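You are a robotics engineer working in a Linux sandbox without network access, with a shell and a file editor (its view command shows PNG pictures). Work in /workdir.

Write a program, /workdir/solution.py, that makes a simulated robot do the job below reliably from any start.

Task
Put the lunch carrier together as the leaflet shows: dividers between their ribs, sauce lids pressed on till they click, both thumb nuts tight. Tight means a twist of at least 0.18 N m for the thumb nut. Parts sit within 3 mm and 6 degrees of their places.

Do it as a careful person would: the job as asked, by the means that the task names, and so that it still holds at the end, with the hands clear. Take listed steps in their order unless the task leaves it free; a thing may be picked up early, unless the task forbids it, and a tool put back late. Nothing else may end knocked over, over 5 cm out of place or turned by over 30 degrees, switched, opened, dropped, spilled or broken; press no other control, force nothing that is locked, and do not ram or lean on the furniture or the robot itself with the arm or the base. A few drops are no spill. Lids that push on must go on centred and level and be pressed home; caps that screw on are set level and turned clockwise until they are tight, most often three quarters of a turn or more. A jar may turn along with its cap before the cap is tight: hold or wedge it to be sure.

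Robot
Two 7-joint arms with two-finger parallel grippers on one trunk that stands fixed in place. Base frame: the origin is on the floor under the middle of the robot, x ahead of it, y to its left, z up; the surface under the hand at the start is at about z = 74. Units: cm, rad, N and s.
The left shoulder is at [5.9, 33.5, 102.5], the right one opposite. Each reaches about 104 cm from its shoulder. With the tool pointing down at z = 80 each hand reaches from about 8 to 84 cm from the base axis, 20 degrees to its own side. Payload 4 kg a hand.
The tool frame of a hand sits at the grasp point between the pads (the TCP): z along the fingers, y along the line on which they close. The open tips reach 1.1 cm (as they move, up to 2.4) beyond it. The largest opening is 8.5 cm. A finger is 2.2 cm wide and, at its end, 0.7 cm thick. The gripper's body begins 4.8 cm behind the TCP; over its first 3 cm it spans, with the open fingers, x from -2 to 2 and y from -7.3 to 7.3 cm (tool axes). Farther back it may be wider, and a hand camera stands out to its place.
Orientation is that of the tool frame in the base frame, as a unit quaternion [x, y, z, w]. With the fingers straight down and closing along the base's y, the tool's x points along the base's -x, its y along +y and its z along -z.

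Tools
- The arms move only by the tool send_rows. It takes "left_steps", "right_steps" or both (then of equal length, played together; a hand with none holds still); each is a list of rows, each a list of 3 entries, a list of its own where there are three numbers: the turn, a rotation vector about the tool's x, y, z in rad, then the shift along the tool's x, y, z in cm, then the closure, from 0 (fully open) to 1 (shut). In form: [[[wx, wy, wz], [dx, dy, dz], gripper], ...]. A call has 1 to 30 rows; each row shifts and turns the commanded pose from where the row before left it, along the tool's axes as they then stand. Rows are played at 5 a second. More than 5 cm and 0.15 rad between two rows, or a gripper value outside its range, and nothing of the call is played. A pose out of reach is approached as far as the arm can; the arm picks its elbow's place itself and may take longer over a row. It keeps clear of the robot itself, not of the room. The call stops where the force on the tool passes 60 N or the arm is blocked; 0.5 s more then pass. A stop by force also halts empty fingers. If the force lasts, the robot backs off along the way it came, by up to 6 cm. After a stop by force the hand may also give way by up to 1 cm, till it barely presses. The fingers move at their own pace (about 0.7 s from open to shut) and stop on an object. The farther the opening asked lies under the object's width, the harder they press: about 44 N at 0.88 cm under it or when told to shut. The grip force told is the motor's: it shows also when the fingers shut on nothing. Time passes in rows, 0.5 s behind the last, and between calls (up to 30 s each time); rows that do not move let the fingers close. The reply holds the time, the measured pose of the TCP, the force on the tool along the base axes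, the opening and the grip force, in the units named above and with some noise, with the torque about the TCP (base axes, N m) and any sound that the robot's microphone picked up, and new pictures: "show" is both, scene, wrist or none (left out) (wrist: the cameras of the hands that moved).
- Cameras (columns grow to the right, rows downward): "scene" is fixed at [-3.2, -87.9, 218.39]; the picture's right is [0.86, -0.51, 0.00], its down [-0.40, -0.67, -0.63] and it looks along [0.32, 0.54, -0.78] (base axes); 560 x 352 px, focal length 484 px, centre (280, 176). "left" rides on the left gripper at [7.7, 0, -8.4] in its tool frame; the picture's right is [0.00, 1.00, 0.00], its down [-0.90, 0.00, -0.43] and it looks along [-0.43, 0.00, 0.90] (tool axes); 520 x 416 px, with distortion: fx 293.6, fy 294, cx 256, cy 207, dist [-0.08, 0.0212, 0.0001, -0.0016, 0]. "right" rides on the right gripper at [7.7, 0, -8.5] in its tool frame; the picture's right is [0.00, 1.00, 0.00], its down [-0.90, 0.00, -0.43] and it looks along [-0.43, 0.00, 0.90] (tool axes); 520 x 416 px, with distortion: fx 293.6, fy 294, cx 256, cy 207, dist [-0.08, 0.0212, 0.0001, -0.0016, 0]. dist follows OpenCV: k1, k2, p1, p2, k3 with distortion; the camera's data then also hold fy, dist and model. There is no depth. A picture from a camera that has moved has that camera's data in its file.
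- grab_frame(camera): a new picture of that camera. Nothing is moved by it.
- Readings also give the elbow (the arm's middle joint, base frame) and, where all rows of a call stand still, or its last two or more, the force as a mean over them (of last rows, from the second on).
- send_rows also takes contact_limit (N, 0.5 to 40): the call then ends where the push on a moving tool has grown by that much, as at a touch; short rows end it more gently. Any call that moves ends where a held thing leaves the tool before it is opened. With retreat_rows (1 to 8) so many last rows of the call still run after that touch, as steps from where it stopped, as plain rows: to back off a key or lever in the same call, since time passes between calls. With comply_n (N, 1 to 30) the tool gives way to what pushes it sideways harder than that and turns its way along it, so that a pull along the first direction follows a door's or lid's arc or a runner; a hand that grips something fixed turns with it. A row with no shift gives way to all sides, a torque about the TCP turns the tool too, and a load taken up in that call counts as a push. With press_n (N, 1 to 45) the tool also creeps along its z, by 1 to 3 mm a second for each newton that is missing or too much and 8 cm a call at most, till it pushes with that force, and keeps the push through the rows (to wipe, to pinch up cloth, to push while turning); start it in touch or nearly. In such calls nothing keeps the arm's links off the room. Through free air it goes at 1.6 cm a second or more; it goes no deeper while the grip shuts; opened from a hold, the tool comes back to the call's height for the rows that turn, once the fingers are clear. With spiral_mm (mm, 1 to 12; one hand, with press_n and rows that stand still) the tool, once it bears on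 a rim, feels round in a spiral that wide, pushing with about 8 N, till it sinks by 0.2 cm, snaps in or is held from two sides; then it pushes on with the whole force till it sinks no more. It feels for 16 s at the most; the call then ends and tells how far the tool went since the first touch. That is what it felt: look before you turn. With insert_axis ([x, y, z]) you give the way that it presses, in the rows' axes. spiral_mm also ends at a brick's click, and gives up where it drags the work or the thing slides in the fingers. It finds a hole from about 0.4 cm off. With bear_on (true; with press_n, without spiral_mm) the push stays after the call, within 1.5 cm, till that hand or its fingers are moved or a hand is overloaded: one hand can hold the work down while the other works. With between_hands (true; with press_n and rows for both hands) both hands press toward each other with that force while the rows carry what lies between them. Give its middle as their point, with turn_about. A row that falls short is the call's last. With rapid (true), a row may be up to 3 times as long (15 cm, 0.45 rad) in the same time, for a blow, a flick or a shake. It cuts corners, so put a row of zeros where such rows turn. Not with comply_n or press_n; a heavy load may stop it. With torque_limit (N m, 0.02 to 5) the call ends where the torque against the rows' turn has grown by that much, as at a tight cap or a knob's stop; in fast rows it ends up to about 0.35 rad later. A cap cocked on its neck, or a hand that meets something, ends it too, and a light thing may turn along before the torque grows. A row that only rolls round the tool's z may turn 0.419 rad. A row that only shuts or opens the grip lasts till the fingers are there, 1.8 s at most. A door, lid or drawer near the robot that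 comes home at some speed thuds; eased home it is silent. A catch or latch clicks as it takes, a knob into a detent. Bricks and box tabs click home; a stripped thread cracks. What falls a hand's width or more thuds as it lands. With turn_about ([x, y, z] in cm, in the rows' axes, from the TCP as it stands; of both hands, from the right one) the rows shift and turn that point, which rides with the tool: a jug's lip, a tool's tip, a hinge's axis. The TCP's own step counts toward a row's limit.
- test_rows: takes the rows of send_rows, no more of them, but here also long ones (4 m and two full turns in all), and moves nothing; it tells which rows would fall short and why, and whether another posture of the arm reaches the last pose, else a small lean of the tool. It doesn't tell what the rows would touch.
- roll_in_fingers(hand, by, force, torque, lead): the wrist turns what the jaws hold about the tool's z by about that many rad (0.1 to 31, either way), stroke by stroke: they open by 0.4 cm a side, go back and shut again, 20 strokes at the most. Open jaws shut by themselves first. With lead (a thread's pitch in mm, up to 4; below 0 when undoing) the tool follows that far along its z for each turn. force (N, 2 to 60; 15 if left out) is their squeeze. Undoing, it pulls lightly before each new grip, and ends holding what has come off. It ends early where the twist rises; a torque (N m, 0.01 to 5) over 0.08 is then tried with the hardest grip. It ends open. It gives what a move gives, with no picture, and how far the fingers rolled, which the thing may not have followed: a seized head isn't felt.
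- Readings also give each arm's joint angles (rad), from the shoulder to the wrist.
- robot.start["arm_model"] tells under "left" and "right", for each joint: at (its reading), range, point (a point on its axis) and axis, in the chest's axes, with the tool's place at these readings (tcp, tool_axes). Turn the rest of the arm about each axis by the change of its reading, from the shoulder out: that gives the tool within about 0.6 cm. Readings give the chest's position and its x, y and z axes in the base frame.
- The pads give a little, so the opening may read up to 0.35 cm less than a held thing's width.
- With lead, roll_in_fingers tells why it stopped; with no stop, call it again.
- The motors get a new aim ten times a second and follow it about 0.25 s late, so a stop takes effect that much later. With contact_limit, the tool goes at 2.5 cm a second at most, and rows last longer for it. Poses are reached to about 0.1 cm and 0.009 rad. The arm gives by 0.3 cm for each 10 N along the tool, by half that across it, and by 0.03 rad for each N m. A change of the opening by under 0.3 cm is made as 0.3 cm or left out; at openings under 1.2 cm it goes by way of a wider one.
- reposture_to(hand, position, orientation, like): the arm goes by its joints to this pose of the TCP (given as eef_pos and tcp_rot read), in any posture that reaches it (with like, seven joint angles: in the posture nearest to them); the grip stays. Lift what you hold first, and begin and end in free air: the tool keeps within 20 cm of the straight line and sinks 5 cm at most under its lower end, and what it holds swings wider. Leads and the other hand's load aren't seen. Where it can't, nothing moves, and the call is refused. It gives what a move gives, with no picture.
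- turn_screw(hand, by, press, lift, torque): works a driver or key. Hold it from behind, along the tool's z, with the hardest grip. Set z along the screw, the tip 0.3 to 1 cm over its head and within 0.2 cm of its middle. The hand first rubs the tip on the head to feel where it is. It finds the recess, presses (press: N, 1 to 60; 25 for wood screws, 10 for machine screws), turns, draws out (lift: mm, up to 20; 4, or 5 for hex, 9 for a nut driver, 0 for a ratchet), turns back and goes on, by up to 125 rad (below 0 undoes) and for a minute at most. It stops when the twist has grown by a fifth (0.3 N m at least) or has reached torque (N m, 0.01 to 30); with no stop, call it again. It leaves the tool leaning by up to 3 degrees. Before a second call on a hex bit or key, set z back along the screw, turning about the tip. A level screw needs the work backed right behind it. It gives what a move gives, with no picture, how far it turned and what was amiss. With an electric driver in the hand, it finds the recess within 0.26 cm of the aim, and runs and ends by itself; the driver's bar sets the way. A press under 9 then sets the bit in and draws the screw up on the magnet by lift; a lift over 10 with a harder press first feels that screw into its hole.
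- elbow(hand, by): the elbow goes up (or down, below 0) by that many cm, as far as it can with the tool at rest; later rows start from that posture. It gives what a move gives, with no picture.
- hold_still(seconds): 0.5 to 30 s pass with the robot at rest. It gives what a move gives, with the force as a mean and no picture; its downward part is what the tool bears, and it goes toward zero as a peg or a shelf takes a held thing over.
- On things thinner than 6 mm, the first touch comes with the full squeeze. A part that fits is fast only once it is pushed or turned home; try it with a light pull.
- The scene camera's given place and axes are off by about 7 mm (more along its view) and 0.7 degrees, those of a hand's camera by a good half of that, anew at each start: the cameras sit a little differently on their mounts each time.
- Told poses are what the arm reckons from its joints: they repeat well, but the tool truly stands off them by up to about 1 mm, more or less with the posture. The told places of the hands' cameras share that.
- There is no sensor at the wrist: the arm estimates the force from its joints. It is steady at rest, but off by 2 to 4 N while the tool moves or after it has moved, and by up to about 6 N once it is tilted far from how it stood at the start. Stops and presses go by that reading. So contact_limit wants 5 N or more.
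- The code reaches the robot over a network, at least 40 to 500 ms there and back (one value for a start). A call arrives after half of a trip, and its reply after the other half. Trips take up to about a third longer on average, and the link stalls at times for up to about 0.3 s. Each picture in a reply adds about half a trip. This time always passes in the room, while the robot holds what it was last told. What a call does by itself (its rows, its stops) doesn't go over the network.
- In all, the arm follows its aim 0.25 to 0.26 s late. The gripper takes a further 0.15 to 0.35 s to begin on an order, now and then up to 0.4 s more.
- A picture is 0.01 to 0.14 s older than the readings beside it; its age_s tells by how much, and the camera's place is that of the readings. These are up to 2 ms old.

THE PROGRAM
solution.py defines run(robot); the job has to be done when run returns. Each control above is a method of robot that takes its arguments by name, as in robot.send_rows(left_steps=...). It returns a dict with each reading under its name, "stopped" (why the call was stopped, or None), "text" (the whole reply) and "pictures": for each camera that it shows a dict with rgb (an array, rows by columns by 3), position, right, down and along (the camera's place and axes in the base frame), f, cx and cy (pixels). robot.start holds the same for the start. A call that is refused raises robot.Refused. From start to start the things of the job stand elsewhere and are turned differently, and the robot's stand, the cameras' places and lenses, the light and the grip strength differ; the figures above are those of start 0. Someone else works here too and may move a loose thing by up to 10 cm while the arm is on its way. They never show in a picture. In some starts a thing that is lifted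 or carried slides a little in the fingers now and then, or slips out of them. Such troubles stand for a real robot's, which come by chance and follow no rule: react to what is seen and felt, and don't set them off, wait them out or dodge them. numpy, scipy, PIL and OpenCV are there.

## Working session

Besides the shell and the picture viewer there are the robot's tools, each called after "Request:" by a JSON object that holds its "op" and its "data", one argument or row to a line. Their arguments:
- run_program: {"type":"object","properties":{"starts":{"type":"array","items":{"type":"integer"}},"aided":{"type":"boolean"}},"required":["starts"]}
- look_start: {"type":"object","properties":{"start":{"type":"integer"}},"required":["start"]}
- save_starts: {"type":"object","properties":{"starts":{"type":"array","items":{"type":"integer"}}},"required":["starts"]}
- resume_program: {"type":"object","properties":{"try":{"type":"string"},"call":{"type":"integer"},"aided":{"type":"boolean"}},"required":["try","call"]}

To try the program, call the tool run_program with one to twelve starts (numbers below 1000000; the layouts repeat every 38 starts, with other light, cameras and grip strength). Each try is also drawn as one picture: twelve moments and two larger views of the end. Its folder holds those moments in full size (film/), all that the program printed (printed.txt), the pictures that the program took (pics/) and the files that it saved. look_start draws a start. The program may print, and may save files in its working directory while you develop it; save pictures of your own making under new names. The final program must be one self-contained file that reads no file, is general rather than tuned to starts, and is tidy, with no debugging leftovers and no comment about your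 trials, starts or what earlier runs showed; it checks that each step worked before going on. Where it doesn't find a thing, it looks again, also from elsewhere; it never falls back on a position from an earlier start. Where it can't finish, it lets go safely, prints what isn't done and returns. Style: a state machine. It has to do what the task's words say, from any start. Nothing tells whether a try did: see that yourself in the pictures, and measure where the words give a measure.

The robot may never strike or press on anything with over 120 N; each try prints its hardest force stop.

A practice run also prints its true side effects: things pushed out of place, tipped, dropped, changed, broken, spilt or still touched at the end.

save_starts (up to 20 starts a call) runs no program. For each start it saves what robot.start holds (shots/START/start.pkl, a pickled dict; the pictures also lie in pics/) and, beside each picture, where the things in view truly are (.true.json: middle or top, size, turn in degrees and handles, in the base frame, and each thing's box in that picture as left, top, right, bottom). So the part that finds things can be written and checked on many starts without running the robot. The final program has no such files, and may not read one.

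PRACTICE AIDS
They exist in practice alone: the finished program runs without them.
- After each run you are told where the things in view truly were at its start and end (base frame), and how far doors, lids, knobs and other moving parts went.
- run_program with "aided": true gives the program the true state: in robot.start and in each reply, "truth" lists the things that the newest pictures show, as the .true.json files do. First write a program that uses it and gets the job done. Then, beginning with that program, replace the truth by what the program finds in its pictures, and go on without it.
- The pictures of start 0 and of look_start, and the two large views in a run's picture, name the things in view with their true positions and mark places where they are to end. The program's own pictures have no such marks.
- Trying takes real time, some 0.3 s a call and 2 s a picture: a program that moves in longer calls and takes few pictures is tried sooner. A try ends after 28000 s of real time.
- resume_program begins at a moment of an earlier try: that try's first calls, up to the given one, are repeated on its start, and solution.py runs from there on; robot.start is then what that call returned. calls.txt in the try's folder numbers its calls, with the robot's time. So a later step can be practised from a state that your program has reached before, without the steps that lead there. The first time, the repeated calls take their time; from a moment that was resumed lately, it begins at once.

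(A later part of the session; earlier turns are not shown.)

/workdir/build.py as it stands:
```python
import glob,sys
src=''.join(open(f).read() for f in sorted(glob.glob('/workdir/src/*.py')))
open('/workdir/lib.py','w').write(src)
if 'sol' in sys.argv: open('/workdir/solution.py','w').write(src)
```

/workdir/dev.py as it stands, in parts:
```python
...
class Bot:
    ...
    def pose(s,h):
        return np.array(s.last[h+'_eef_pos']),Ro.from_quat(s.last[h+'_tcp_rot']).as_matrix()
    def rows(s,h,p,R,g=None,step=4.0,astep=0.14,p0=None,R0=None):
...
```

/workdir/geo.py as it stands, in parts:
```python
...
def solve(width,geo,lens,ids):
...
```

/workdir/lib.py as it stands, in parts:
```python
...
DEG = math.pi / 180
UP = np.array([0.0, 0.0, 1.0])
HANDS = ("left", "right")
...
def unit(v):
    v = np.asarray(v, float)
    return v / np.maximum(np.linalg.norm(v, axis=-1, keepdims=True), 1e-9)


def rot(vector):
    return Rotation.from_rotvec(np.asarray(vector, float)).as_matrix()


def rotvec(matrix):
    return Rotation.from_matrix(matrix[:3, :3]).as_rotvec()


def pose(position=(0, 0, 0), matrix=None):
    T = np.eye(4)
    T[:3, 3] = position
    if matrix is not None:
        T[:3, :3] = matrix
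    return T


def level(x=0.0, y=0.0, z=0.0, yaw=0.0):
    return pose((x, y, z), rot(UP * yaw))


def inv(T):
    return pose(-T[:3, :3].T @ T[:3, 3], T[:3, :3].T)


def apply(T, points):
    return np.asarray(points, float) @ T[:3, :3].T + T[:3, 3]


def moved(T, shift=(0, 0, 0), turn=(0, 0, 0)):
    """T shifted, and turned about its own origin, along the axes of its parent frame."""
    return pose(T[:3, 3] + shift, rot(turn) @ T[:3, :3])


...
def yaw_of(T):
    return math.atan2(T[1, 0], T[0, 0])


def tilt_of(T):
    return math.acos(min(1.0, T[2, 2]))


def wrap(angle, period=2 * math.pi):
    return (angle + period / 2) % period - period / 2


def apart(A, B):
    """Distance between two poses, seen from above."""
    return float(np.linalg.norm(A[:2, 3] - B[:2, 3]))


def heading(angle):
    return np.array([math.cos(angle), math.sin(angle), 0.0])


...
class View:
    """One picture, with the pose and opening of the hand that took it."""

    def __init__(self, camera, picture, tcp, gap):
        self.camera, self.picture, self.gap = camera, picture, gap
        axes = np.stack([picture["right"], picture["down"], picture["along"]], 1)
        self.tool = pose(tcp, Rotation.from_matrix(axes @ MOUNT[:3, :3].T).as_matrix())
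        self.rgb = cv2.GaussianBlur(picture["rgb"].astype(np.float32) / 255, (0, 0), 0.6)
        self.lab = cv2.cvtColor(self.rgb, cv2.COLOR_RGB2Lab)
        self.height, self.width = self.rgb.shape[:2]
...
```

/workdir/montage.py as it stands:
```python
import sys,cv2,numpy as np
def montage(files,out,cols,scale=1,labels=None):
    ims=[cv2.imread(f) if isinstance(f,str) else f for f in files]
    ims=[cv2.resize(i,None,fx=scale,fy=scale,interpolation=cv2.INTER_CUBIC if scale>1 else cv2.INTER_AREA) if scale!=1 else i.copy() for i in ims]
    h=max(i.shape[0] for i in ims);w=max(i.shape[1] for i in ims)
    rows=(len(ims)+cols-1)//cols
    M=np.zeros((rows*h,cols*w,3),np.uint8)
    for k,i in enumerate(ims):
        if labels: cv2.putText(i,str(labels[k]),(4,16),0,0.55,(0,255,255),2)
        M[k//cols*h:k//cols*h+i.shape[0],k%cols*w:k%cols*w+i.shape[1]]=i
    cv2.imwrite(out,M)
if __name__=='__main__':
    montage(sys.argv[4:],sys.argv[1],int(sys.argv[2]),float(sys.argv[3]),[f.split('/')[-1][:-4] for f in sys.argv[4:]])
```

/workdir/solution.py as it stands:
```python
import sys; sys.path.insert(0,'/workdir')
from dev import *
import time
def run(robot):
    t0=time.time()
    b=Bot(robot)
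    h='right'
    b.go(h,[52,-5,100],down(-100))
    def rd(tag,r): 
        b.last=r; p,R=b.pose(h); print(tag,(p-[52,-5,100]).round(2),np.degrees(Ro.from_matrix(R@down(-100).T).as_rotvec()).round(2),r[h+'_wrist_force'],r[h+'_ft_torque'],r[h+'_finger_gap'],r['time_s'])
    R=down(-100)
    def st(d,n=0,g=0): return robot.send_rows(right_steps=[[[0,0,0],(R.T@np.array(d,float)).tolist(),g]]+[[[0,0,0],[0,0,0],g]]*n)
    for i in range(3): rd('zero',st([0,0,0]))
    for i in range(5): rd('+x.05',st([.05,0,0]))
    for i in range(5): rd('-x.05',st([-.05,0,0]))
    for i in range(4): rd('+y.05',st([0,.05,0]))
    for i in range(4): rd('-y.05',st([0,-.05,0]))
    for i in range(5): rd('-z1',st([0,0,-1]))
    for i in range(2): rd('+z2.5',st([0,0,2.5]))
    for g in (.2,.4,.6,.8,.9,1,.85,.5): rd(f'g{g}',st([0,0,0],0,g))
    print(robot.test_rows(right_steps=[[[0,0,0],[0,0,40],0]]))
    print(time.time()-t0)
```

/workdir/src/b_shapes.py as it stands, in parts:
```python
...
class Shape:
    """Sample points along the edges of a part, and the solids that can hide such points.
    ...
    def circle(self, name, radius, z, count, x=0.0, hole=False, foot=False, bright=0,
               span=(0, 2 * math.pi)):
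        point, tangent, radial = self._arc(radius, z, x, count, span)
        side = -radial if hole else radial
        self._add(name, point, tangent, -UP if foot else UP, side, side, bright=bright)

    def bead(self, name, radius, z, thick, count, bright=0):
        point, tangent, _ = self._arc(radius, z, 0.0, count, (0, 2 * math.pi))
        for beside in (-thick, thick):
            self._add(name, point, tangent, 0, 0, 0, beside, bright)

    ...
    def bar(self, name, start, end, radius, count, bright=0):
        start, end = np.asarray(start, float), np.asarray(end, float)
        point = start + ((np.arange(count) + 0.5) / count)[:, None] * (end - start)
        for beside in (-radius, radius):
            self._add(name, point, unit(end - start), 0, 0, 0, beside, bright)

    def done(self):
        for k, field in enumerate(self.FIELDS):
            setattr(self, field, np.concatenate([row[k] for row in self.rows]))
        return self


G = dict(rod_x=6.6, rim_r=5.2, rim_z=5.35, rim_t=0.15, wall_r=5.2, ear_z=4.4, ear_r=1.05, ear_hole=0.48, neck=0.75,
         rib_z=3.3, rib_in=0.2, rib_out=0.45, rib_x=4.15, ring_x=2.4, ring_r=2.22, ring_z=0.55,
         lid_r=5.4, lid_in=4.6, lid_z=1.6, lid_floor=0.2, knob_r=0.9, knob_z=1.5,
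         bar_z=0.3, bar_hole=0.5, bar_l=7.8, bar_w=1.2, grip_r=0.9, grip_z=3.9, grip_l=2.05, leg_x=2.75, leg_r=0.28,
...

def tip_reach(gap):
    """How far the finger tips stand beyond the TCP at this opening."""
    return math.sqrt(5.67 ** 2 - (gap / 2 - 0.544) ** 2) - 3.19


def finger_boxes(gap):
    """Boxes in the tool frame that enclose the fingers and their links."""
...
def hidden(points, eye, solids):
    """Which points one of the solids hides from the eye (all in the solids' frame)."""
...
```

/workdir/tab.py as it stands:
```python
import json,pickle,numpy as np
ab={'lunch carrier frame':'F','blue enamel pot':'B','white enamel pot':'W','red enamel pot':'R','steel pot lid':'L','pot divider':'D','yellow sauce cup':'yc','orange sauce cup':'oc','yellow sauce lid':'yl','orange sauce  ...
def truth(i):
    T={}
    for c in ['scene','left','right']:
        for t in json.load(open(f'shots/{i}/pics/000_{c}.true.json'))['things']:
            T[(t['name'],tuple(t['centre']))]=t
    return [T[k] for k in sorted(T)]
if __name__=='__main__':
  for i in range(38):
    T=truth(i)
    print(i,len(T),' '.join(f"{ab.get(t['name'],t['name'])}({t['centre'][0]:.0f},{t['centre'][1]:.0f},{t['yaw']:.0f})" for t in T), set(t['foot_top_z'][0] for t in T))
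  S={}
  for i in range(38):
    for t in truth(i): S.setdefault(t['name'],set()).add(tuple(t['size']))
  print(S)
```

View /workdir/v/m.png

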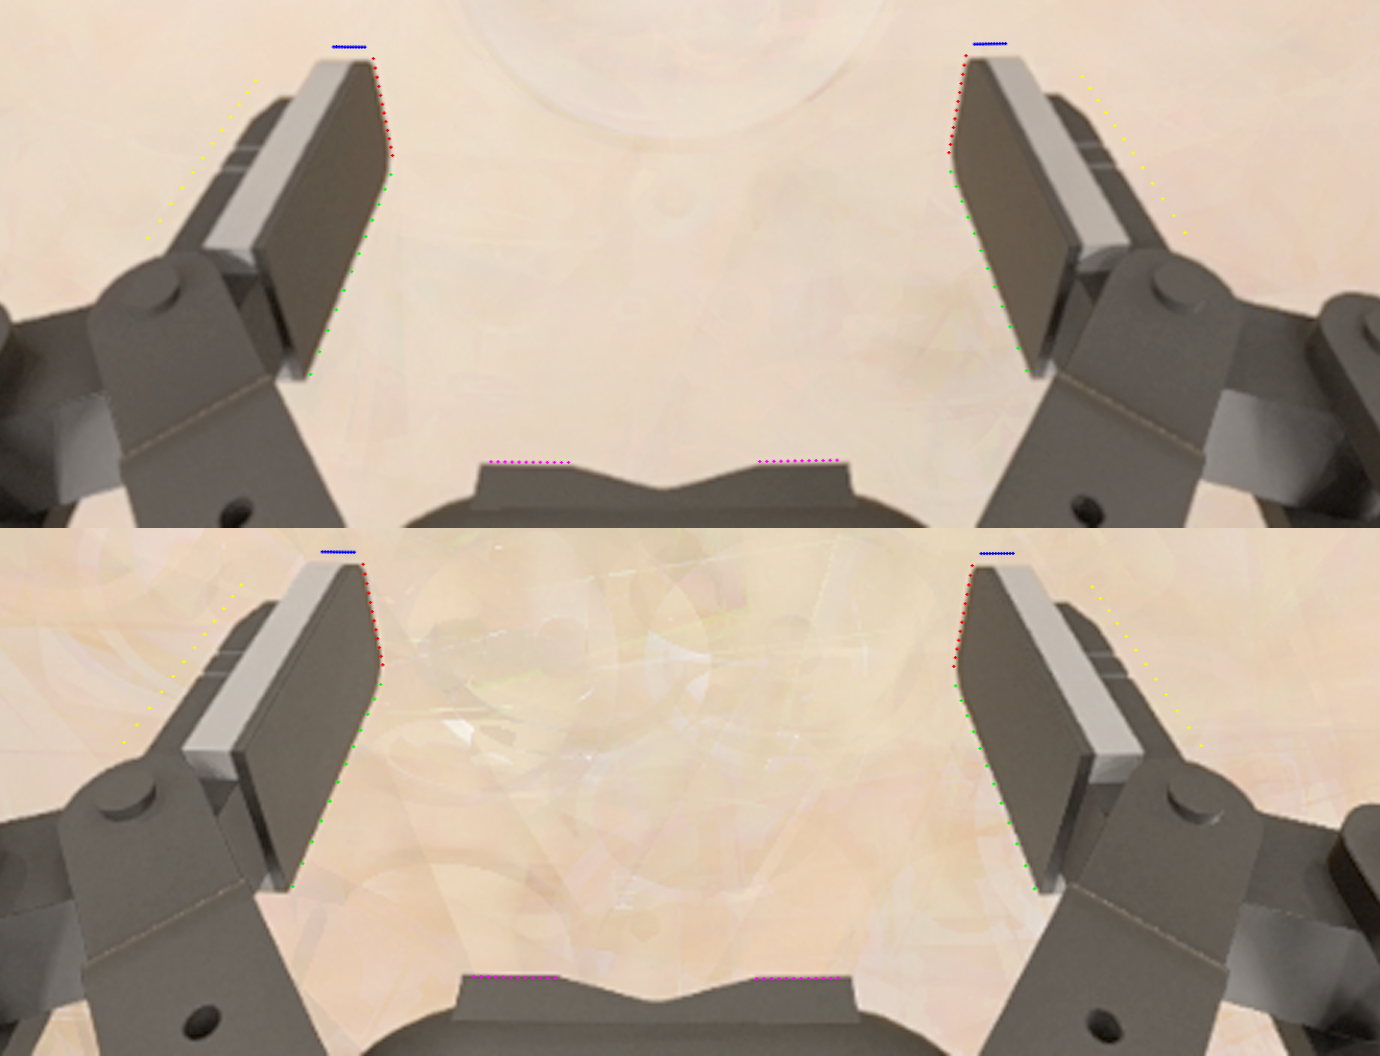

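```bash
cd /workdir && df -h . | tail -1; ls runs/005_start0/pics | head -8; head -5 runs/005_start0/calls.txt; cat runs/005_start0/pics/$(ls runs/005_start0/pics | grep json | sed -n 5p); du -sh runs/005_start0
python - <<'E'
import re
s=open('src/b_shapes.py').read()
head=s[:s.index('G = dict(')]
tail=s[s.index('def tip_reach'):]
mid='''X, Y = np.eye(3)[:2]
ROD_X, ROD_TOP = 6.6, 19.6
FRAME_FLOOR = 0.3
POT_RIM, POT_TOP, POT_FLOOR, EAR_TOP, RIB_TOP, RING_X = 5.17, 5.5, 0.3, 4.88, 3.3, 2.4
LID_TOP, KNOB_TOP = 1.6, 1.45
DIVIDER_TOP, CUP_TOP, CAP_TOP, NUT_TOP, GRIP_Z = 3.4, 2.6, 1.15, 1.6, 4.0


def pot_shape():
    s = Shape()
    s.bead("rim", POT_RIM, 5.33, 0.145, 56, bright=1)
    for side, turn in ((1, 0.0), (-1, math.pi)):
        s.circle("ear", 1.05, EAR_TOP, 14, side * ROD_X, span=(turn - 2.2, turn + 2.2))
        s.circle("ear", 0.475, EAR_TOP, 12, side * ROD_X, hole=True)
        for y in (-0.78, 0.78):
            s.line("ear", (side * 5.45, y, EAR_TOP), (side * 5.85, y, EAR_TOP), 2, UP, np.sign(y) * Y)
    s.bar("wall", (0, 0, 0.6), (0, 0, 4.8), 5.3, 8)
    s.solids += [("wall", 0.0, 5.0, 0.0, 5.35), ("disc", 0.0, 5.0, 0.1)]
    return s.done()


def lid_shape():
    s = Shape()
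    s.circle("rim", 5.41, LID_TOP, 56)
    s.circle("rim", 4.69, LID_TOP, 48, hole=True)
    s.circle("knob", 0.98, KNOB_TOP, 24, bright=1)
    s.circle("knob", 0.98, 0.29, 24, foot=True, bright=1)
    s.bar("knob", (0, 0, 0.4), (0, 0, 1.4), 0.98, 4, bright=1)
    s.solids += [("wall", 0.0, 4.7, 0.0, 1.55), ("disc", 0.0, 4.7, 0.05), ("wall", 0.0, 0.8, 0.0, 1.4)]
    return s.done()


def bar_shape():
    s = Shape()
    for side in (-1, 1):
        s.line("plate", (-7.8, side * 1.19, 0.37), (7.8, side * 1.19, 0.37), 26, UP, side * Y)
        s.line("plate", (side * 7.8, -1.19, 0.37), (side * 7.8, 1.19, 0.37), 8, UP, side * X)
        s.circle("hole", 0.49, 0.37, 12, side * ROD_X, hole=True)
        s.bar("leg", (side * 2.8, 0, 0.7), (side * 2.8, 0, 3.0), 0.29, 4)
    s.bar("grip", (-2.05, 0, GRIP_Z), (2.05, 0, GRIP_Z), 0.76, 10, bright=1)
    s.solids += [("box", (-2.0, -0.7, 3.3), (2.0, 0.7, 4.7)), ("box", (-7.7, -1.1, 0.0), (7.7, 1.1, 0.2))]
    return s.done()


def frame_shape():
    s = Shape()
    for side, turn in ((1, 0.0), (-1, math.pi)):
        x = side * ROD_X
        s.circle("rim", 5.61, FRAME_FLOOR, 26, span=(turn + 0.22, turn + math.pi - 0.22))
        s.line("tab", (side * 7.79, -1, FRAME_FLOOR), (side * 7.79, 1, FRAME_FLOOR), 5, UP, side * X)
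        for y in (-1.02, 1.02):
            s.line("tab", (side * 5.7, y, FRAME_FLOOR), (side * 7.79, y, FRAME_FLOOR), 5, UP, np.sign(y) * Y)
        s.bar("rod", (x, 0, 1.0), (x, 0, ROD_TOP - 1.5), 0.36, 22)
        s.bar("tip", (x, 0, ROD_TOP - 1.2), (x, 0, ROD_TOP - 0.1), 0.38, 5)
        s.circle("tip", 0.38, ROD_TOP, 10, x)
        s.solids.append(("wall", x, 0.25, 0.0, ROD_TOP - 0.1))
    return s.done()


def cup_shape():
    s = Shape()
    s.circle("rim", 1.98, CUP_TOP, 32)
    s.circle("rim", 1.68, CUP_TOP, 32, hole=True)
    s.bar("wall", (0, 0, 0.3), (0, 0, 2.4), 1.98, 6)
    s.circle("wall", 1.98, 0.0, 32, foot=True)
    s.solids += [("wall", 0.0, 1.85, 0.0, 2.55), ("disc", 0.0, 1.85, 0.1)]
    return s.done()


def cap_shape():
    s = Shape()
    s.circle("rim", 2.095, CAP_TOP, 40)
    s.circle("wall", 2.095, 0.52, 40, foot=True)
    s.solids += [("disc", 0.0, 2.0, 1.05), ("disc", 0.0, 2.0, 0.6)]
    return s.done()


def nut_shape():
    s = Shape()
    s.circle("rim", 1.26, NUT_TOP, 32, bright=1)
    s.circle("wall", 1.26, 0.4, 32, foot=True, bright=1)
    s.bar("wall", (0, 0, 0.5), (0, 0, 1.5), 1.26, 5, bright=1)
    s.circle("hole", 0.41, NUT_TOP, 12, hole=True, bright=-1)
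    s.solids += [("disc", 0.0, 1.15, 1.5), ("wall", 0.0, 1.15, 0.4, 1.5)]
    return s.done()


def divider_shape():
    s = Shape()
    for side in (-1, 1):
        y, x = side * 0.145, side * 4.87
        s.line("top", (-4.87, y, DIVIDER_TOP), (4.87, y, DIVIDER_TOP), 20, UP, side * Y)
        s.line("foot", (-4.87, y, 0), (4.87, y, 0), 14, -UP, side * Y)
        s.line("end", (x, -0.145, DIVIDER_TOP), (x, 0.145, DIVIDER_TOP), 2, UP, side * X)
        for face in (-1, 1):
            s.line("end", (x, face * 0.145, 0.1), (x, face * 0.145, DIVIDER_TOP), 7, side * X, face * Y)
    s.solids.append(("box", (-4.8, -0.1, 0.05), (4.8, 0.1, 3.3)))
    return s.done()


def open_hand_shape():
    """The edges of the open hand that its own camera sees against the room, in the tool frame."""
    s = Shape()
    for side in (-1, 1):
        y = side * 4.255
        s.line("pad", (-1.1, y, -2.4), (-1.1, y, 0.8), 14, -X, -side * Y, bright=1)
        s.line("pad", (-0.7, y, 1.1), (0.7, y, 1.1), 8, UP, -side * Y, bright=1)
        s.line("tip", (0.9, side * 4.35, 1.1), (0.9, side * 4.8, 1.1), 4, UP, X, bright=1)
        s.line("body", (1.0, side * 0.85, -4.8), (1.0, side * 1.45, -4.8), 8, UP, X, bright=1)
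    return s.done()


SHAPES = dict(pot=pot_shape(), lid=lid_shape(), bar=bar_shape(), frame=frame_shape(), cup=cup_shape(),
              cap=cap_shape(), nut=nut_shape(), divider=divider_shape())
OPEN_HAND = open_hand_shape()


'''
open('src/b_shapes.py','w').write(head+mid+tail)
E
cat > src/c_edges.py <<'E'


# ---------------------------------------------------------------- pictures and the edges in them

MOUNT = pose((7.68, 0.0, -8.44), np.array([[0.0, -0.9028, -0.43], [1.0, 0.0, 0.0], [0.0, -0.43, 0.9028]]))


def sample(image, pixel, order=cv2.INTER_LINEAR):
    """The image's values at a two-dimensional array of pixels."""
    pixel = pixel.astype(np.float32)
    return cv2.remap(image, pixel[..., 0], pixel[..., 1], order, borderMode=cv2.BORDER_REPLICATE)


def doubled(normal):
    """The doubled angle of edge normals as vectors, so that opposite normals count alike."""
    return np.stack([normal[..., 0] ** 2 - normal[..., 1] ** 2, 2 * normal[..., 0] * normal[..., 1]], -1)


def edge_field(lab):
    """For each pixel the doubled edge normal, about 1 long on a clear edge and 0 away from edges."""
    gx, gy = (cv2.Scharr(lab, cv2.CV_32F, *order, scale=1 / 32) for order in ((1, 0), (0, 1)))
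    field = np.stack([(gx * gx - gy * gy).sum(2), 2 * (gx * gy).sum(2)], -1)
    power = np.linalg.norm(field, axis=2)
    nearby = cv2.dilate(power, np.ones((3, 3), np.uint8))
    return field * (power / (nearby + 4.0) / (nearby + 1e-6))[..., None]


class Camera:
    """A hand camera's true place on its tool, as far as it is known."""

    def __init__(self):
        self.mount = MOUNT.copy()


class View:
    """One picture, with the pose and opening of the hand that took it."""

    def __init__(self, camera, picture, tcp, gap):
        self.camera, self.picture, self.gap = camera, picture, gap
        axes = np.stack([picture["right"], picture["down"], picture["along"]], 1)
        self.tool = pose(tcp, Rotation.from_matrix(axes @ MOUNT[:3, :3].T).as_matrix())
        rgb = cv2.GaussianBlur(picture["rgb"].astype(np.float32) / 255, (0, 0), 0.6)
        self.lab = cv2.cvtColor(rgb, cv2.COLOR_RGB2Lab)
        self.size = np.array(rgb.shape[1::-1])
        self.fingers = finger_boxes(gap)
        self.fields = {}

    @property
    def place(self):
        return self.tool @ self.camera.mount

    def field(self, blur):
        if blur not in self.fields:
            self.fields[blur] = cv2.GaussianBlur(edge_field(self.lab), (0, 0), blur) * (0.5 + 1.2 * blur)
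        return self.fields[blur]

    def project(self, points):
        """Pixels of points given in the base frame; points behind the camera land far outside."""
        p = self.picture
        local = apply(inv(self.place), points)
        depth = np.maximum(local[..., 2], 1e-3)
        x, y = np.clip(local[..., 0] / depth, -3, 3), np.clip(local[..., 1] / depth, -3, 3)
        k1, k2, p1, p2, _ = p["dist"]
        r2 = x * x + y * y
        bend = 1 + k1 * r2 + k2 * r2 * r2
        u = p["f"] * (x * bend + 2 * p1 * x * y + p2 * (r2 + 2 * x * x)) + p["cx"]
        v = p["fy"] * (y * bend + 2 * p2 * x * y + p1 * (r2 + 2 * y * y)) + p["cy"]
        return np.stack([u, v], -1)

    def shows(self, points, others=()):
        """Which points are inside the picture and behind neither the fingers nor other parts."""
        pixel = self.project(points)
        seen = ((pixel > 3) & (pixel < self.size - 4)).all(-1)
        seen &= ~hidden(apply(inv(self.tool), points), self.camera.mount[:3, 3], self.fingers)
        for shape, place in others:
            back = inv(place)
            seen &= ~hidden(apply(back, points), apply(back, self.place[:3, 3]), shape.solids)
        return seen


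def outline(shape, eye):
    """The samples' places, outward sides and visibility from the eye, all in the part's frame."""
    sight = shape.point - eye
    across = sight - shape.tangent * (sight * shape.tangent).sum(1, keepdims=True)
    distance = np.maximum(np.linalg.norm(across, axis=1), 1e-6)
    ratio = np.clip(shape.beside / distance, -1, 1)
    side = np.cross(shape.tangent, across) / distance[:, None]
    shift = side * np.sqrt(1 - ratio ** 2)[:, None] - across * (ratio / distance)[:, None]
    point = shape.point + shape.beside[:, None] * shift
    round_bar = shape.beside != 0
    faces_a, faces_b = (sight * shape.face_a).sum(1) < 0, (sight * shape.face_b).sum(1) < 0
    visible = np.where(round_bar, np.abs(ratio) < 0.95, faces_a | faces_b)
    # An edge that only shows as dark against bright is used where it borders the background.
    visible &= round_bar | (shape.bright <= 0) | (faces_a != faces_b)
    out = np.where(round_bar[:, None], shift * np.sign(shape.beside)[:, None],
                   np.where((faces_b & ~faces_a)[:, None], shape.face_a, shape.out))
    return point, out, visible & ~hidden(point, eye, shape.solids)


class Trace:
    """Where the visible edges of a part at pose T should run in one view."""
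    STEP = 0.5

    def __init__(self, view, shape, T, others=(), groups=None):
        point, out, visible = outline(shape, apply(inv(T), view.place[:3, 3]))
        if groups:
            visible &= np.isin(np.array(shape.groups)[shape.group], groups)
        world = apply(T, point)
        visible &= view.shows(world, others)
        pixel = view.project(world + np.vstack([np.zeros(3), 0.01 * np.eye(3)])[:, None])
        flow = np.moveaxis(pixel[1:] - pixel[0], 0, 1) / 0.01
        along = np.einsum("nk,nkd->nd", shape.tangent @ T[:3, :3].T, flow)
        visible &= np.linalg.norm(along, axis=1) > 1.5
        self.view, self.world, self.pixel, self.flow = view, world[visible], pixel[0][visible], flow[visible]
        self.along, self.bright = unit(along[visible]), shape.bright[visible]
        self.group = np.array(shape.groups)[shape.group[visible]]
        normal = self.along[:, ::-1] * (1, -1)
        # Pixels across the edge for each cm that the sample moves along the base axes.
        slope = np.einsum("nkd,nd->nk", self.flow, normal)
        flip = np.where((slope * (out[visible] @ T[:3, :3].T)).sum(1) < 0, -1.0, 1.0)[:, None]
        self.normal, self.slope = normal * flip, slope * flip

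    def __len__(self):
        return len(self.pixel)

    def votes(self, shifts, blur):
        """For each shift of the part, how many samples then lie on an edge of their direction."""
        pixel = self.pixel + np.einsum("sk,nkd->snd", shifts, self.flow)
        agreement = (sample(self.view.field(blur), pixel) * doubled(self.normal)).sum(2)
        return np.clip(agreement, -0.2, 1.0).sum(1)

    def match(self, width):
        """Offset in pixels of the likeliest edge from each sample, and the trust in it."""
        offsets = np.arange(-2.5 * width - 1.5, 2.5 * width + 1.6, self.STEP)
        line = self.pixel[:, None] + offsets[None, :, None] * self.normal[:, None]
        left, middle, right = (sample(self.view.lab, line + k * self.along[:, None], cv2.INTER_CUBIC)
                               for k in (-1, 0, 1))
        mean, offsets = (left + middle + right) / 3, offsets[1:-1]
        change = mean[:, 2:] - mean[:, :-2]
        bright = self.bright[:, None]
        s = np.where(bright != 0, change[..., 0] * bright, np.linalg.norm(change, axis=2))
        s = np.maximum(s - np.linalg.norm(right - left, axis=2)[:, 1:-1] / 4, 0.0)
        peak = np.zeros(s.shape, bool)
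        peak[:, 1:-1] = (s[:, 1:-1] >= s[:, :-2]) & (s[:, 1:-1] > s[:, 2:])
        merit = peak * s / (s + 6) * np.exp(-0.5 * (offsets / width) ** 2)
        best, row = np.clip(merit.argmax(1), 1, s.shape[1] - 2), np.arange(len(s))
        a, b, c = s[row, best - 1], s[row, best], s[row, best + 1]
        offset = offsets[best] + self.STEP * np.clip(0.5 * (a - c) / np.minimum(a - 2 * b + c, -1e-6), -1, 1)
        return offset, peak[row, best] * b * b / (b * b + 9) / (1 + (offset / (0.9 * width)) ** 2) ** 2

    def motion(self, centre):
        """Pixels across the edges for a shift of the part, and for a turn about the centre."""
        return np.hstack([self.slope, np.cross(self.world - centre, self.slope)])
E
cat > src/d_fit.py <<'E'


# ---------------------------------------------------------------- fitting shapes to pictures

PIXEL_NOISE = 1.5


def traces(views, shape, T, others=(), groups=None):
    found = (Trace(view, shape, T, others, groups) for view in views)
    return [trace for trace in found if len(trace) >= 4]


def grid(reach, step):
    """All shifts within the given reach along x, y and z."""
    axes = [step * np.arange(-round(r / step), round(r / step) + 1) for r in reach]
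    return np.stack(np.meshgrid(*axes), -1).reshape(-1, 3)


def search(views, shape, starts, shifts, blur, others=(), groups=None):
    """The pose whose edges agree best with the views, among all shifts of the starting poses."""
    best, best_score = starts[0], -np.inf
    for T in starts:
        seen = traces(views, shape, T, others, groups)
        if seen:
            score = sum(trace.votes(shifts, blur) for trace in seen) / (sum(map(len, seen)) + 20)
            if score.max() > best_score:
                best, best_score = moved(T, shifts[score.argmax()]), score.max()
    return best


class Fit:
    """A part's pose refined on the views' edges.

    The spread tells how far the pose may be from the prior: sideways, in height, tilt and yaw.
    The support is the share of the visible samples that then lie on an edge.
    """

    def __init__(self, views, shape, T, spread, others=(), groups=None, prior=None, widths=(3, 2, 1.5, 1, 1)):
        prior = T if prior is None else prior
        stiffness = np.array(spread, float)[[0, 0, 1, 2, 2, 3]] ** -2
        for width in np.repeat(widths, 2):
            error = np.hstack([prior[:3, 3] - T[:3, 3], rotvec(prior @ inv(T))])
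            normal, pull = np.diag(stiffness), stiffness * error
            trust, names = [np.zeros(0)], [np.zeros(0, str)]
            for trace in traces(views, shape, T, others, groups):
                offset, weight = trace.match(width)
                J = trace.motion(T[:3, 3]) / PIXEL_NOISE
                normal += J.T @ (J * weight[:, None])
                pull += J.T @ (weight * offset) / PIXEL_NOISE
                trust.append(weight)
                names.append(trace.group)
            step = np.linalg.solve(normal, pull)
            T = moved(T, step[:3], step[3:])
        self.T, self.trust, self.names = T, np.concatenate(trust), np.concatenate(names)
        self.doubt = np.sqrt(np.diag(np.linalg.inv(normal)))

    def support(self, *groups):
        trust = self.trust[np.isin(self.names, groups)] if groups else self.trust
        return float(trust.sum() / (len(trust) + 4))


def finger_view(views):
    """A view in the tool frame in which the dark open fingers stand out against a bright blur."""
    rgb = np.percentile([view.picture["rgb"] for view in views], 85, axis=0)
    merged = View(views[0].camera, dict(views[0].picture, rgb=rgb), np.zeros(3), views[0].gap)
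    merged.tool, merged.fingers = np.eye(4), []
    return merged


def calibrate_on_fingers(fingers):
    """Shifts the camera on its tool to where it sees its own fingers.  Returns the support."""
    for reach, step, blur in ((1.5, 0.15, 3.0), (0.4, 0.05, 1.5)):
        T = search([fingers], OPEN_HAND, [np.eye(4)], grid((reach, reach, 1.4 * reach), step), blur)
        fingers.camera.mount = inv(T) @ fingers.camera.mount
    fit = Fit([fingers], OPEN_HAND, np.eye(4), (1, 1, 1e-5, 1e-5))
    fingers.camera.mount = inv(fit.T) @ fingers.camera.mount
    return fit.support()


def calibrate_on_parts(fingers, views, items):
    """Adjusts the camera's mount together with the poses of the (shape, pose) items it has seen."""
    camera, poses = fingers.camera, [T for _, T in items]
    stiffness = np.array([1.0] * 3 + [0.02 ** -2] * 3 + [1, 1, 1, 100, 100, 100] * len(items))
    for width in (3, 3, 2, 2, 1.5, 1.5, 1.2, 1.2):
        normal, pull = np.diag(stiffness), np.zeros(len(stiffness))
        seen = [(Trace(fingers, OPEN_HAND, np.eye(4)), None, 4.0)]
        for k, (shape, _) in enumerate(items):
            others = [(other, T) for j, ((other, _), T) in enumerate(zip(items, poses))
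                      if j != k and apart(T, poses[k]) < 18]
            seen += [(trace, k, 1.0) for trace in traces(views, shape, poses[k], others)]
        for trace, k, share in seen:
            offset, weight = trace.match(width)
            J = np.zeros((len(trace), len(stiffness)))
            J[:, :6] = -trace.motion(trace.view.place[:3, 3]) @ np.kron(np.eye(2), trace.view.tool[:3, :3])
            if k is not None:
                J[:, 6 * k + 6:6 * k + 12] = trace.motion(poses[k][:3, 3])
            normal += J.T @ (J * (share * weight)[:, None])
            pull += J.T @ (share * weight * offset)
        step = np.linalg.solve(normal, pull).reshape(-1, 2, 3)
        camera.mount = moved(camera.mount, *step[0])
        poses = [moved(T, *change) for T, change in zip(poses, step[1:])]
E
python build.py && cat > dbg.py <<'E'
import pickle,numpy as np,cv2
import lib
from lib import *
from montage import montage
np.set_printoptions(precision=3,suppress=True,linewidth=200)
KIND={'lunch carrier frame':'frame','enamel pot':'pot','steel pot lid':'lid','pot divider':'divider','sauce cup':'cup','sauce lid':'cap','handle bar':'bar','thumb nut':'nut'}
def kind_of(n):
    for k,v in KIND.items():
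        if n.endswith(k): return v
def true_parts(T):
    return [(kind_of(t['name']),level(t['centre'][0],t['centre'][1],t['foot_top_z'][0],t['yaw']*DEG),t['name']) for t in T if kind_of(t['name'])]
def draw(view,items,scale=3,crop=None,others=(),pad=25):
    im=cv2.resize(view.picture['rgb'][:,:,::-1].astype(np.uint8),None,fx=scale,fy=scale,interpolation=cv2.INTER_CUBIC); px=[]
    for shape,T in items:
        e=Trace(view,shape,T,[o for o in others if o[1] is not T])
        if not len(e.pixel): continue
        off,w=e.match(1.0); px.append(e.pixel)
        for p,o,ww in zip(e.pixel,off,w):
            c=(0,255,0) if ww>0.25 else (0,0,255)
            cv2.circle(im,tuple((((p+.5)*scale-.5)*16).astype(int)),6*scale+4,c,-1,cv2.LINE_AA,4)
    if crop and px:
        px=np.vstack(px); lo=np.maximum(px.min(0)-pad,0).astype(int)*scale; hi=(px.max(0)+pad).astype(int)*scale
        im=im[lo[1]:hi[1],lo[0]:hi[0]]; k=crop/max(im.shape[:2]); im=cv2.resize(im,None,fx=k,fy=k,interpolation=cv2.INTER_AREA)
    return im
def desc(T): return f'{T[0,3]:.2f},{T[1,3]:.2f},{T[2,3]:.2f} yaw {yaw_of(T)/DEG:.1f} tilt {tilt_of(T)/DEG:.1f}'
E
cat > t.py <<'E'
from dbg import *
from tab import truth
import time
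V=pickle.load(open('d0.pkl','rb')); cal=pickle.load(open('geo.pkl','rb'))[2]
parts=true_parts(truth(0))
for h,ids in (('left',[0,1,2,3,4]),('right',[33,34,35,36,37])):
    c=Camera(); views=[View(c,V[i],V[i]['tcp'],V[i]['gap']) for i in ids]
    t=time.time(); f=finger_view(views); print(calibrate_on_fingers(f),c.mount[:3,3]-MOUNT[:3,3],time.time()-t)
    items=[(SHAPES[k],T) for k,T,n in parts if (T[1,3]>15 if h=='left' else T[1,3]<0)]
    calibrate_on_parts(f,views,items); print(c.mount[:3,3]-MOUNT[:3,3],np.degrees(rotvec(c.mount@inv(MOUNT))),time.time()-t)
    print('ref',cal[h][0][:3,3]-MOUNT[:3,3],np.degrees(rotvec(cal[h][0]@inv(MOUNT))))
    for k,T,n in parts:
        if (T[1,3]>5 if h=='left' else T[1,3]<10):
            t=time.time();F=Fit(views,SHAPES[k],T,(1,1,.1,.1),[i for i in items if i[1] is not T]); print(n,desc(F.T),'|',desc(T),round(F.support(),2),F.doubt[:3],round(time.time()-t,2))
for i in range(0,38,3):
    s=pickle.load(open(f'shots/{i}/start.pkl','rb'))
    for h in HANDS:
        c=Camera(); f=finger_view([View(c,s['pictures'][h],s[h+'_eef_pos'],8.5)]); print(i,round(calibrate_on_fingers(f),2),c.mount[:3,3]-MOUNT[:3,3],end=' ')
    print()
E
OMP_NUM_THREADS=1 python t.py
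```

```text
/dev/vda        252G  1.6G   80G   2% /
000_left.json
000_left.png
000_right.json
000_right.png
000_scene.json
000_scene.png
006_left.json
006_left.png
1 1.5 s send_rows
2 3.4 s send_rows
3 15.9 s reposture_to
4 17.0 s send_rows
5 17.3 s grab_frame
{"position": [44.92, 15.07, 112.98], "right": [1.0, 0.0055, -0.0004], "down": [0.0004, 0.0049, 1.0], "along": [0.0056, -1.0, 0.0048], "f": 293.6, "cx": 256.0, "cy": 207.0, "fy": 294.0, "dist": [-0.08, 0.0212, 0.0001, -0.0016, 0], "model": "radial", "age_s": 0.041}7.5M	runs/005_start0
0.7977690084978026 [ 0.554  0.122 -0.737] 0.17175960540771484
[ 0.555  0.133 -0.746] [-0.096  0.047  0.153] 0.48984718322753906
ref [ 0.619  0.143 -0.795] [-0.073 -0.039  0.263]
blue enamel pot 71.06,29.49,74.73 yaw -45.0 tilt 0.4 | 71.00,29.50,74.80 yaw -45.0 tilt 0.0 0.59 [0.019 0.018 0.016] 0.08
lunch carrier frame 61.86,8.95,74.02 yaw -6.3 tilt 0.7 | 61.80,9.00,74.00 yaw -6.0 tilt 0.0 0.52 [0.02  0.027 0.039] 0.07
orange sauce cup 58.20,25.74,74.65 yaw -90.0 tilt 1.1 | 58.20,25.80,74.80 yaw -90.0 tilt 0.0 0.61 [0.028 0.027 0.029] 0.06
orange sauce lid 50.71,32.99,74.63 yaw 180.0 tilt 2.1 | 50.70,33.00,74.80 yaw 180.0 tilt 0.0 0.61 [0.03  0.029 0.037] 0.05
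red enamel pot 71.06,44.24,74.76 yaw -45.0 tilt 0.8 | 71.00,44.20,74.80 yaw -45.0 tilt 0.0 0.58 [0.035 0.033 0.024] 0.06
white enamel pot 49.21,47.10,74.76 yaw 119.9 tilt 0.4 | 49.20,47.10,74.80 yaw 120.0 tilt 0.0 0.66 [0.023 0.023 0.018] 0.07
yellow sauce cup 58.21,32.97,74.62 yaw -90.0 tilt 0.4 | 58.20,33.00,74.80 yaw -90.0 tilt 0.0 0.61 [0.029 0.029 0.029] 0.06
yellow sauce lid 50.76,25.80,74.66 yaw 180.0 tilt 0.8 | 50.70,25.80,74.80 yaw 180.0 tilt 0.0 0.66 [0.027 0.028 0.035] 0.05
0.7754828375778073 [ 0.102  0.163 -0.597] 0.1356496810913086
[ 0.112  0.181 -0.602] [ 0.204  0.001 -0.091] 0.5260169506072998
ref [ 0.176  0.191 -0.588] [ 0.246  0.054 -0.004]
handle bar 48.57,-12.63,74.71 yaw -90.0 tilt 0.3 | 48.60,-12.60,74.80 yaw -90.0 tilt 0.0 0.67 [0.015 0.014 0.028] 0.07
lunch carrier frame 61.58,8.94,74.05 yaw -2.9 tilt 0.3 | 61.80,9.00,74.00 yaw -6.0 tilt 0.0 0.82 [0.065 0.111 0.175] 0.07
pot divider 56.38,-25.63,74.69 yaw -89.8 tilt 0.4 | 56.40,-25.60,74.80 yaw -90.0 tilt 0.0 0.67 [0.021 0.03  0.031] 0.06
pot divider 61.90,-25.63,74.68 yaw -89.9 tilt 0.1 | 61.90,-25.60,74.80 yaw -90.0 tilt 0.0 0.73 [0.019 0.029 0.03 ] 0.07
steel pot lid 58.56,-11.12,74.72 yaw -90.0 tilt 0.5 | 58.60,-11.10,74.80 yaw -90.0 tilt 0.0 0.75 [0.011 0.011 0.021] 0.08
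steel pot lid 72.40,-25.61,74.71 yaw -90.0 tilt 0.2 | 72.40,-25.60,74.80 yaw -90.0 tilt 0.0 0.78 [0.014 0.012 0.024] 0.07
steel pot lid 72.38,-11.08,74.69 yaw -90.0 tilt 0.5 | 72.40,-11.10,74.80 yaw -90.0 tilt 0.0 0.73 [0.016 0.014 0.025] 0.07
thumb nut 49.39,-30.94,74.69 yaw -180.0 tilt 1.0 | 49.40,-30.90,74.80 yaw -180.0 tilt 0.0 0.71 [0.045 0.045 0.036] 0.06
thumb nut 51.28,-24.16,74.69 yaw 72.0 tilt 0.8 | 51.30,-24.10,74.80 yaw 72.0 tilt 0.0 0.74 [0.045 0.044 0.036] 0.06
0 0.71 [ 0.546  0.12  -0.729] 0 0.73 [ 0.1    0.166 -0.592] 
3 0.7 [ 0.21   0.097 -0.609] 3 0.7 [ 0.039 -0.275  0.304] 
6 0.73 [ 0.153  0.26  -0.529] 6 0.63 [ 0.062  0.33  -0.315] 
9 0.59 [-0.081 -0.07   0.065] 9 0.69 [-0.444 -0.368  0.568] 
12 0.72 [ 0.165  0.207 -0.147] 12 0.65 [ 0.111  0.186 -0.279] 
15 0.64 [-0.421 -0.178  0.207] 15 0.73 [ 0.195 -0.169  0.065] 
18 0.78 [ 0.445  0.008 -0.709] 18 0.69 [-0.081 -0.573  0.546] 
21 0.72 [-0.007 -0.038 -0.47 ] 21 0.7 [-0.498  0.327  0.303] 
24 0.68 [-0.391  0.051  0.697] 24 0.61 [-0.199  0.166  0.36 ] 
27 0.68 [ 0.074 -0.111 -0.031] 27 0.75 [ 0.215  0.265 -0.268] 
30 0.77 [ 0.067  0.427 -0.159] 30 0.65 [ 0.033 -0.076  0.074] 
33 0.64 [-0.17  -0.307  0.278] 33 0.71 [-0.021  0.34   0.23 ] 
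36 0.63 [-0.101  0.02  -0.316] 36 0.78 [ 0.117  0.168 -0.338] 
```

```bash
cd /workdir && sed -i 's/y = side \* 4.255/y = side * 4.275/' src/b_shapes.py && python - <<'E'
s=open('src/c_edges.py').read()
s=s.replace("""        self.fingers = finger_boxes(gap)
        self.fields = {}
""","""        self.fingers = finger_boxes(gap)
        self.load = []
        self.fields = {}
""").replace("""        for shape, place in others:
            back = inv(place)""","""        for shape, place in [*others, *self.load]:
            back = inv(place)""")
open('src/c_edges.py','w').write(s)
s=open('src/b_shapes.py').read()
s=s.replace("""            setattr(self, field, np.concatenate([row[k] for row in self.rows]))
        return self
""","""            setattr(self, field, np.concatenate([row[k] for row in self.rows]))
        slim = np.abs(self.beside) < 0.9
        self.balls, self.radii = self.point[slim], np.abs(self.beside[slim])
        self.box = np.array([(self.balls - self.radii[:, None]).min(0) * (1, 1, 0),
                             (self.balls + self.radii[:, None]).max(0)])
        return self
""")
open('src/b_shapes.py','w').write(s)
E
cat > src/f_arm.py <<'E'


# ---------------------------------------------------------------- the hand's bulk

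DOWN = np.diag([-1.0, 1.0, -1.0])
FULL_GAP = 8.5


def tool_pose(position, yaw, lean=0.0):
    """A tool pointing down, its camera toward the robot at yaw 0.  A lean raises the camera."""
    return pose(position, rot(UP * yaw) @ DOWN @ rot(Y * lean))


def hand_boxes(gap):
    """Lower and upper corners of boxes in the tool frame that enclose one half (y > 0) of the hand."""
    tip, half = tip_reach(gap), gap / 2
    spans = np.array([
        (-1.1, 1.1, half, half + 0.7, tip - 3.75, tip),
        (-0.8, 0.8, half, half + 1.35, tip - 3.75, tip - 0.6),
        (-1.4, 1.4, half, half + 2.5, tip - 5.4, tip - 3.4),
        (-2.0, 2.0, half, half + 3.2, -4.8, tip - 4.9),
        (-2.0, 2.0, -1.0, max(6.4, half + 3.1), -9.0, -4.6),
        (-3.2, 3.2, -1.0, 4.3, -10.0, -7.4),
        (6.3, 9.6, -1.0, 1.2, -11.7, -8.55),
        (5.8, 6.6, -1.0, 0.5, -13.0, -10.4),
        (4.8, 5.8, -1.0, 0.5, -13.0, -10.7),
        (3.4, 4.8, -1.0, 0.5, -13.0, -11.15),
        (-5.35, -3.4, -1.0, 1.6, -12.1, -8.3),
        (3.5, 6.9, -1.0, 4.5, -16.5, -14.15)])
    return spans[:, 0::2], spans[:, 1::2]


def box_distance(points, low, high):
    beyond = np.maximum(low - points, points - high)
    return np.linalg.norm(np.maximum(beyond, 0), axis=-1) + np.minimum(beyond.max(-1), 0)


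def box_corners(low, high):
    return np.array([np.where(pick, high, low) for pick in np.ndindex(2, 2, 2)]).reshape(-1, 3)


class Obstacles:
    """The parts as clouds of small balls, the table, and the leaflet that leans behind them."""

    def __init__(self, items, table, back):
        self.balls = np.vstack([apply(T, shape.balls) for shape, T in items] + [np.zeros((0, 3))])
        self.radii = np.hstack([shape.radii for shape, _ in items] + [np.zeros(0)])
        self.table, self.back = table, back

    def clearance(self, tool, gap, load=None):
        """The least distance of the hand, and of a (shape, pose in the hand) load, from anything."""
        low, high = hand_boxes(gap)
        corners = box_corners(low, high)
        corners = apply(tool, np.vstack([corners, corners * (1, -1, 1)]))
        least = (self.back + 0.35 * (corners[:, 2] - self.table) - corners[:, 0]).min()
        least = min(least, corners[:, 2].min() - self.table + 1.0)
        near = np.linalg.norm(self.balls[:, :2] - tool[:2, 3], axis=1) < 22
        if near.any():
            local, radii = apply(inv(tool), self.balls[near]), self.radii[near]
            folded = np.column_stack([local[:, 0], np.abs(local[:, 1]), local[:, 2]])
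            radial = np.linalg.norm(local[:, :2], axis=1)
            distance = box_distance(folded[:, None], low, high).min(1)
            for radius, z in ((3.6, -10.0), (4.7, -14.2)):
                distance = np.minimum(distance, np.maximum(radial - radius, local[:, 2] - z))
            if load:
                distance = np.minimum(distance, box_distance(apply(inv(load[1]), local), *load[0].box))
            least = min(least, (distance - radii).min())
        return float(least)


# ---------------------------------------------------------------- moving an arm

class Arm:
    """One arm: its latest readings, where it can go, and straight moves made of rows."""
    STRETCH, WRIST = 73.0, 31.0

    def __init__(self, robot, name):
        self.robot, self.name, self.side = robot, name, 1 if name == "left" else -1
        chest = pose(robot.start["chest position"], np.transpose(robot.start["chest axes"]))
        self.shoulder = apply(chest, (5.9, 33.5 * self.side, 0.0))
        self.camera = Camera()
        self.closure = 0.0
        self.read(robot.start)

    def read(self, reply):
        self.reply, self.stopped = reply, reply.get("stopped")
        turn = Rotation.from_quat(reply[self.name + "_tcp_rot"]).as_matrix()
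        self.tool = pose(reply[self.name + "_eef_pos"], turn)
        self.gap = max(0.0, reply[self.name + "_finger_gap"])
        self.force = np.array(reply[self.name + "_wrist_force"])
        self.torque = np.array(reply[self.name + "_ft_torque"])

    def span(self, T):
        """From the shoulder to the wrist."""
        return T[:3, 3] - self.WRIST * T[:3, 2] - self.shoulder

    def azimuth(self, T):
        span = self.span(T)
        return math.atan2(span[1], span[0])

    def attitude(self, T):
        """The tool's swing away from straight down, and its yaw as the last joint counts it."""
        axis = np.cross(-UP, T[:3, 2])
        swing = unit(axis) * math.atan2(np.linalg.norm(axis), -T[2, 2])
        middle = self.azimuth(T) + self.side * 165 * DEG
        return swing, middle + wrap(yaw_of(rot(-swing) @ T[:3, :3] @ DOWN) - middle)

    def reaches(self, T, spare=0.0):
        span, wound = self.span(T), self.side * (self.attitude(T)[1] - self.azimuth(T))
        length = np.linalg.norm(span)
        if not (30 < length < self.STRETCH - spare and 8 * DEG < wound < 320 * DEG):
            return False
        bend = math.acos((length ** 2 + 31.4 ** 2 - 42.1 ** 2) / (2 * 31.4 * length))
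        rise = math.asin(span[2] / length) - 0.8 * bend
        forearm = heading(self.azimuth(T)) * math.cos(rise) + UP * math.sin(rise)
        return forearm @ T[:3, 2] > math.cos(112 * DEG)

    def drawn_in(self, T):
        """T, brought toward the shoulder at the same height if it lies too far out."""
        span = self.span(T)
        excess = np.linalg.norm(span[:2]) - math.sqrt(max((self.STRETCH - 0.3) ** 2 - span[2] ** 2, 400))
        return moved(T, -heading(self.azimuth(T)) * max(excess, 0.0))

    def between(self, A, B, shares):
        """Poses on the way from A to B that keep the last joint inside its range."""
        (swing_a, yaw_a), (swing_b, yaw_b) = self.attitude(A), self.attitude(B)
        return [pose(A[:3, 3] + s * (B - A)[:3, 3],
                     rot(swing_a + s * (swing_b - swing_a)) @ rot(UP * (yaw_a + s * (yaw_b - yaw_a))) @ DOWN)
                for s in shares]

    def effort(self, A, B, shift, turn):
        """How many steps of the given size lead from A to B."""
        (swing_a, yaw_a), (swing_b, yaw_b) = self.attitude(A), self.attitude(B)
        angle = math.hypot(np.linalg.norm(swing_b - swing_a), yaw_b - yaw_a)
        return max(np.linalg.norm((B - A)[:3, 3]) / shift, angle / turn)

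    def rows(self, targets, pace):
        """Rows from the present pose through the targets, easing in and out of each."""
        rows, start = [], self.tool
        for target in targets:
            effort = self.effort(start, target, pace, 0.125)
            steps = np.ones(max(1, math.ceil(effort)))
            if effort * pace > 3:
                steps = np.hstack([0.25, 0.6, steps[1:], 0.6, 0.25])
            poses = [start] + self.between(start, target, np.cumsum(steps) / steps.sum())
            for A, B in zip(poses, poses[1:]):
                step = inv(A) @ B
                rows.append([rotvec(step).tolist(), step[:3, 3].tolist(), self.closure])
            start = target
        return rows

    def rest(self, count=1):
        return [[[0.0] * 3, [0.0] * 3, self.closure]] * count

    def send(self, rows, show=None, **options):
        """Plays the rows.  True if nothing stopped them."""
        for first in range(0, len(rows), 30):
            if show and first + 30 >= len(rows):
                options["show"] = show
            self.read(self.robot.send_rows(**{self.name + "_steps": rows[first:first + 30]}, **options))
            if self.stopped:
                break
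        return not self.stopped

    def move(self, *targets, pace=4.5, **options):
        return self.send(self.rows(targets, pace), **options)

    def settle(self, target, tolerance=0.03, tries=6):
        """Corrects what friction in the joints leaves over."""
        for _ in range(tries):
            if apart(self.tool, target) < tolerance and np.linalg.norm(rotvec(inv(self.tool) @ target)) < 0.006:
                break
            self.move(moved(target, 0.25 * (self.tool - target)[:3, 3] * (apart(self.tool, target) < 0.3)))

    def set_gap(self, gap):
        self.closure = float(np.clip(1 - gap / FULL_GAP, 0, 1))

    def grip(self, gap):
        self.set_gap(gap)
        self.send(self.rest(2))

    def look(self):
        """A picture from where the hand stands."""
        self.send(self.rest(), show="wrist")
        view = View(self.camera, self.reply["pictures"][self.name], self.tool[:3, 3], self.gap)
        self.tool = view.tool
        record(self, view)  #dbg
        return view
E
cat > build.py <<'E'
"""build.py            -> lib.py (with #dbg lines, plus harness)
   build.py dev [k=v]  -> also solution.py = dev build
   build.py final      -> solution.py without #dbg lines and harness"""
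import glob,sys,re
src=''.join(open(f).read() for f in sorted(glob.glob('/workdir/src/*.py')))
dev=src+open('/workdir/harness.py').read()
open('/workdir/lib.py','w').write(dev)
if 'dev' in sys.argv:
    extra=''.join(f'\nDEV[{a.split("=")[0]!r}]={a.split("=",1)[1]!r}' for a in sys.argv if '=' in a)
    open('/workdir/solution.py','w').write(dev+extra+'\n')
if 'final' in sys.argv:
    open('/workdir/solution.py','w').write(''.join(l for l in src.splitlines(True) if not l.rstrip().endswith('#dbg')))
E
```

```text
(no output)
```

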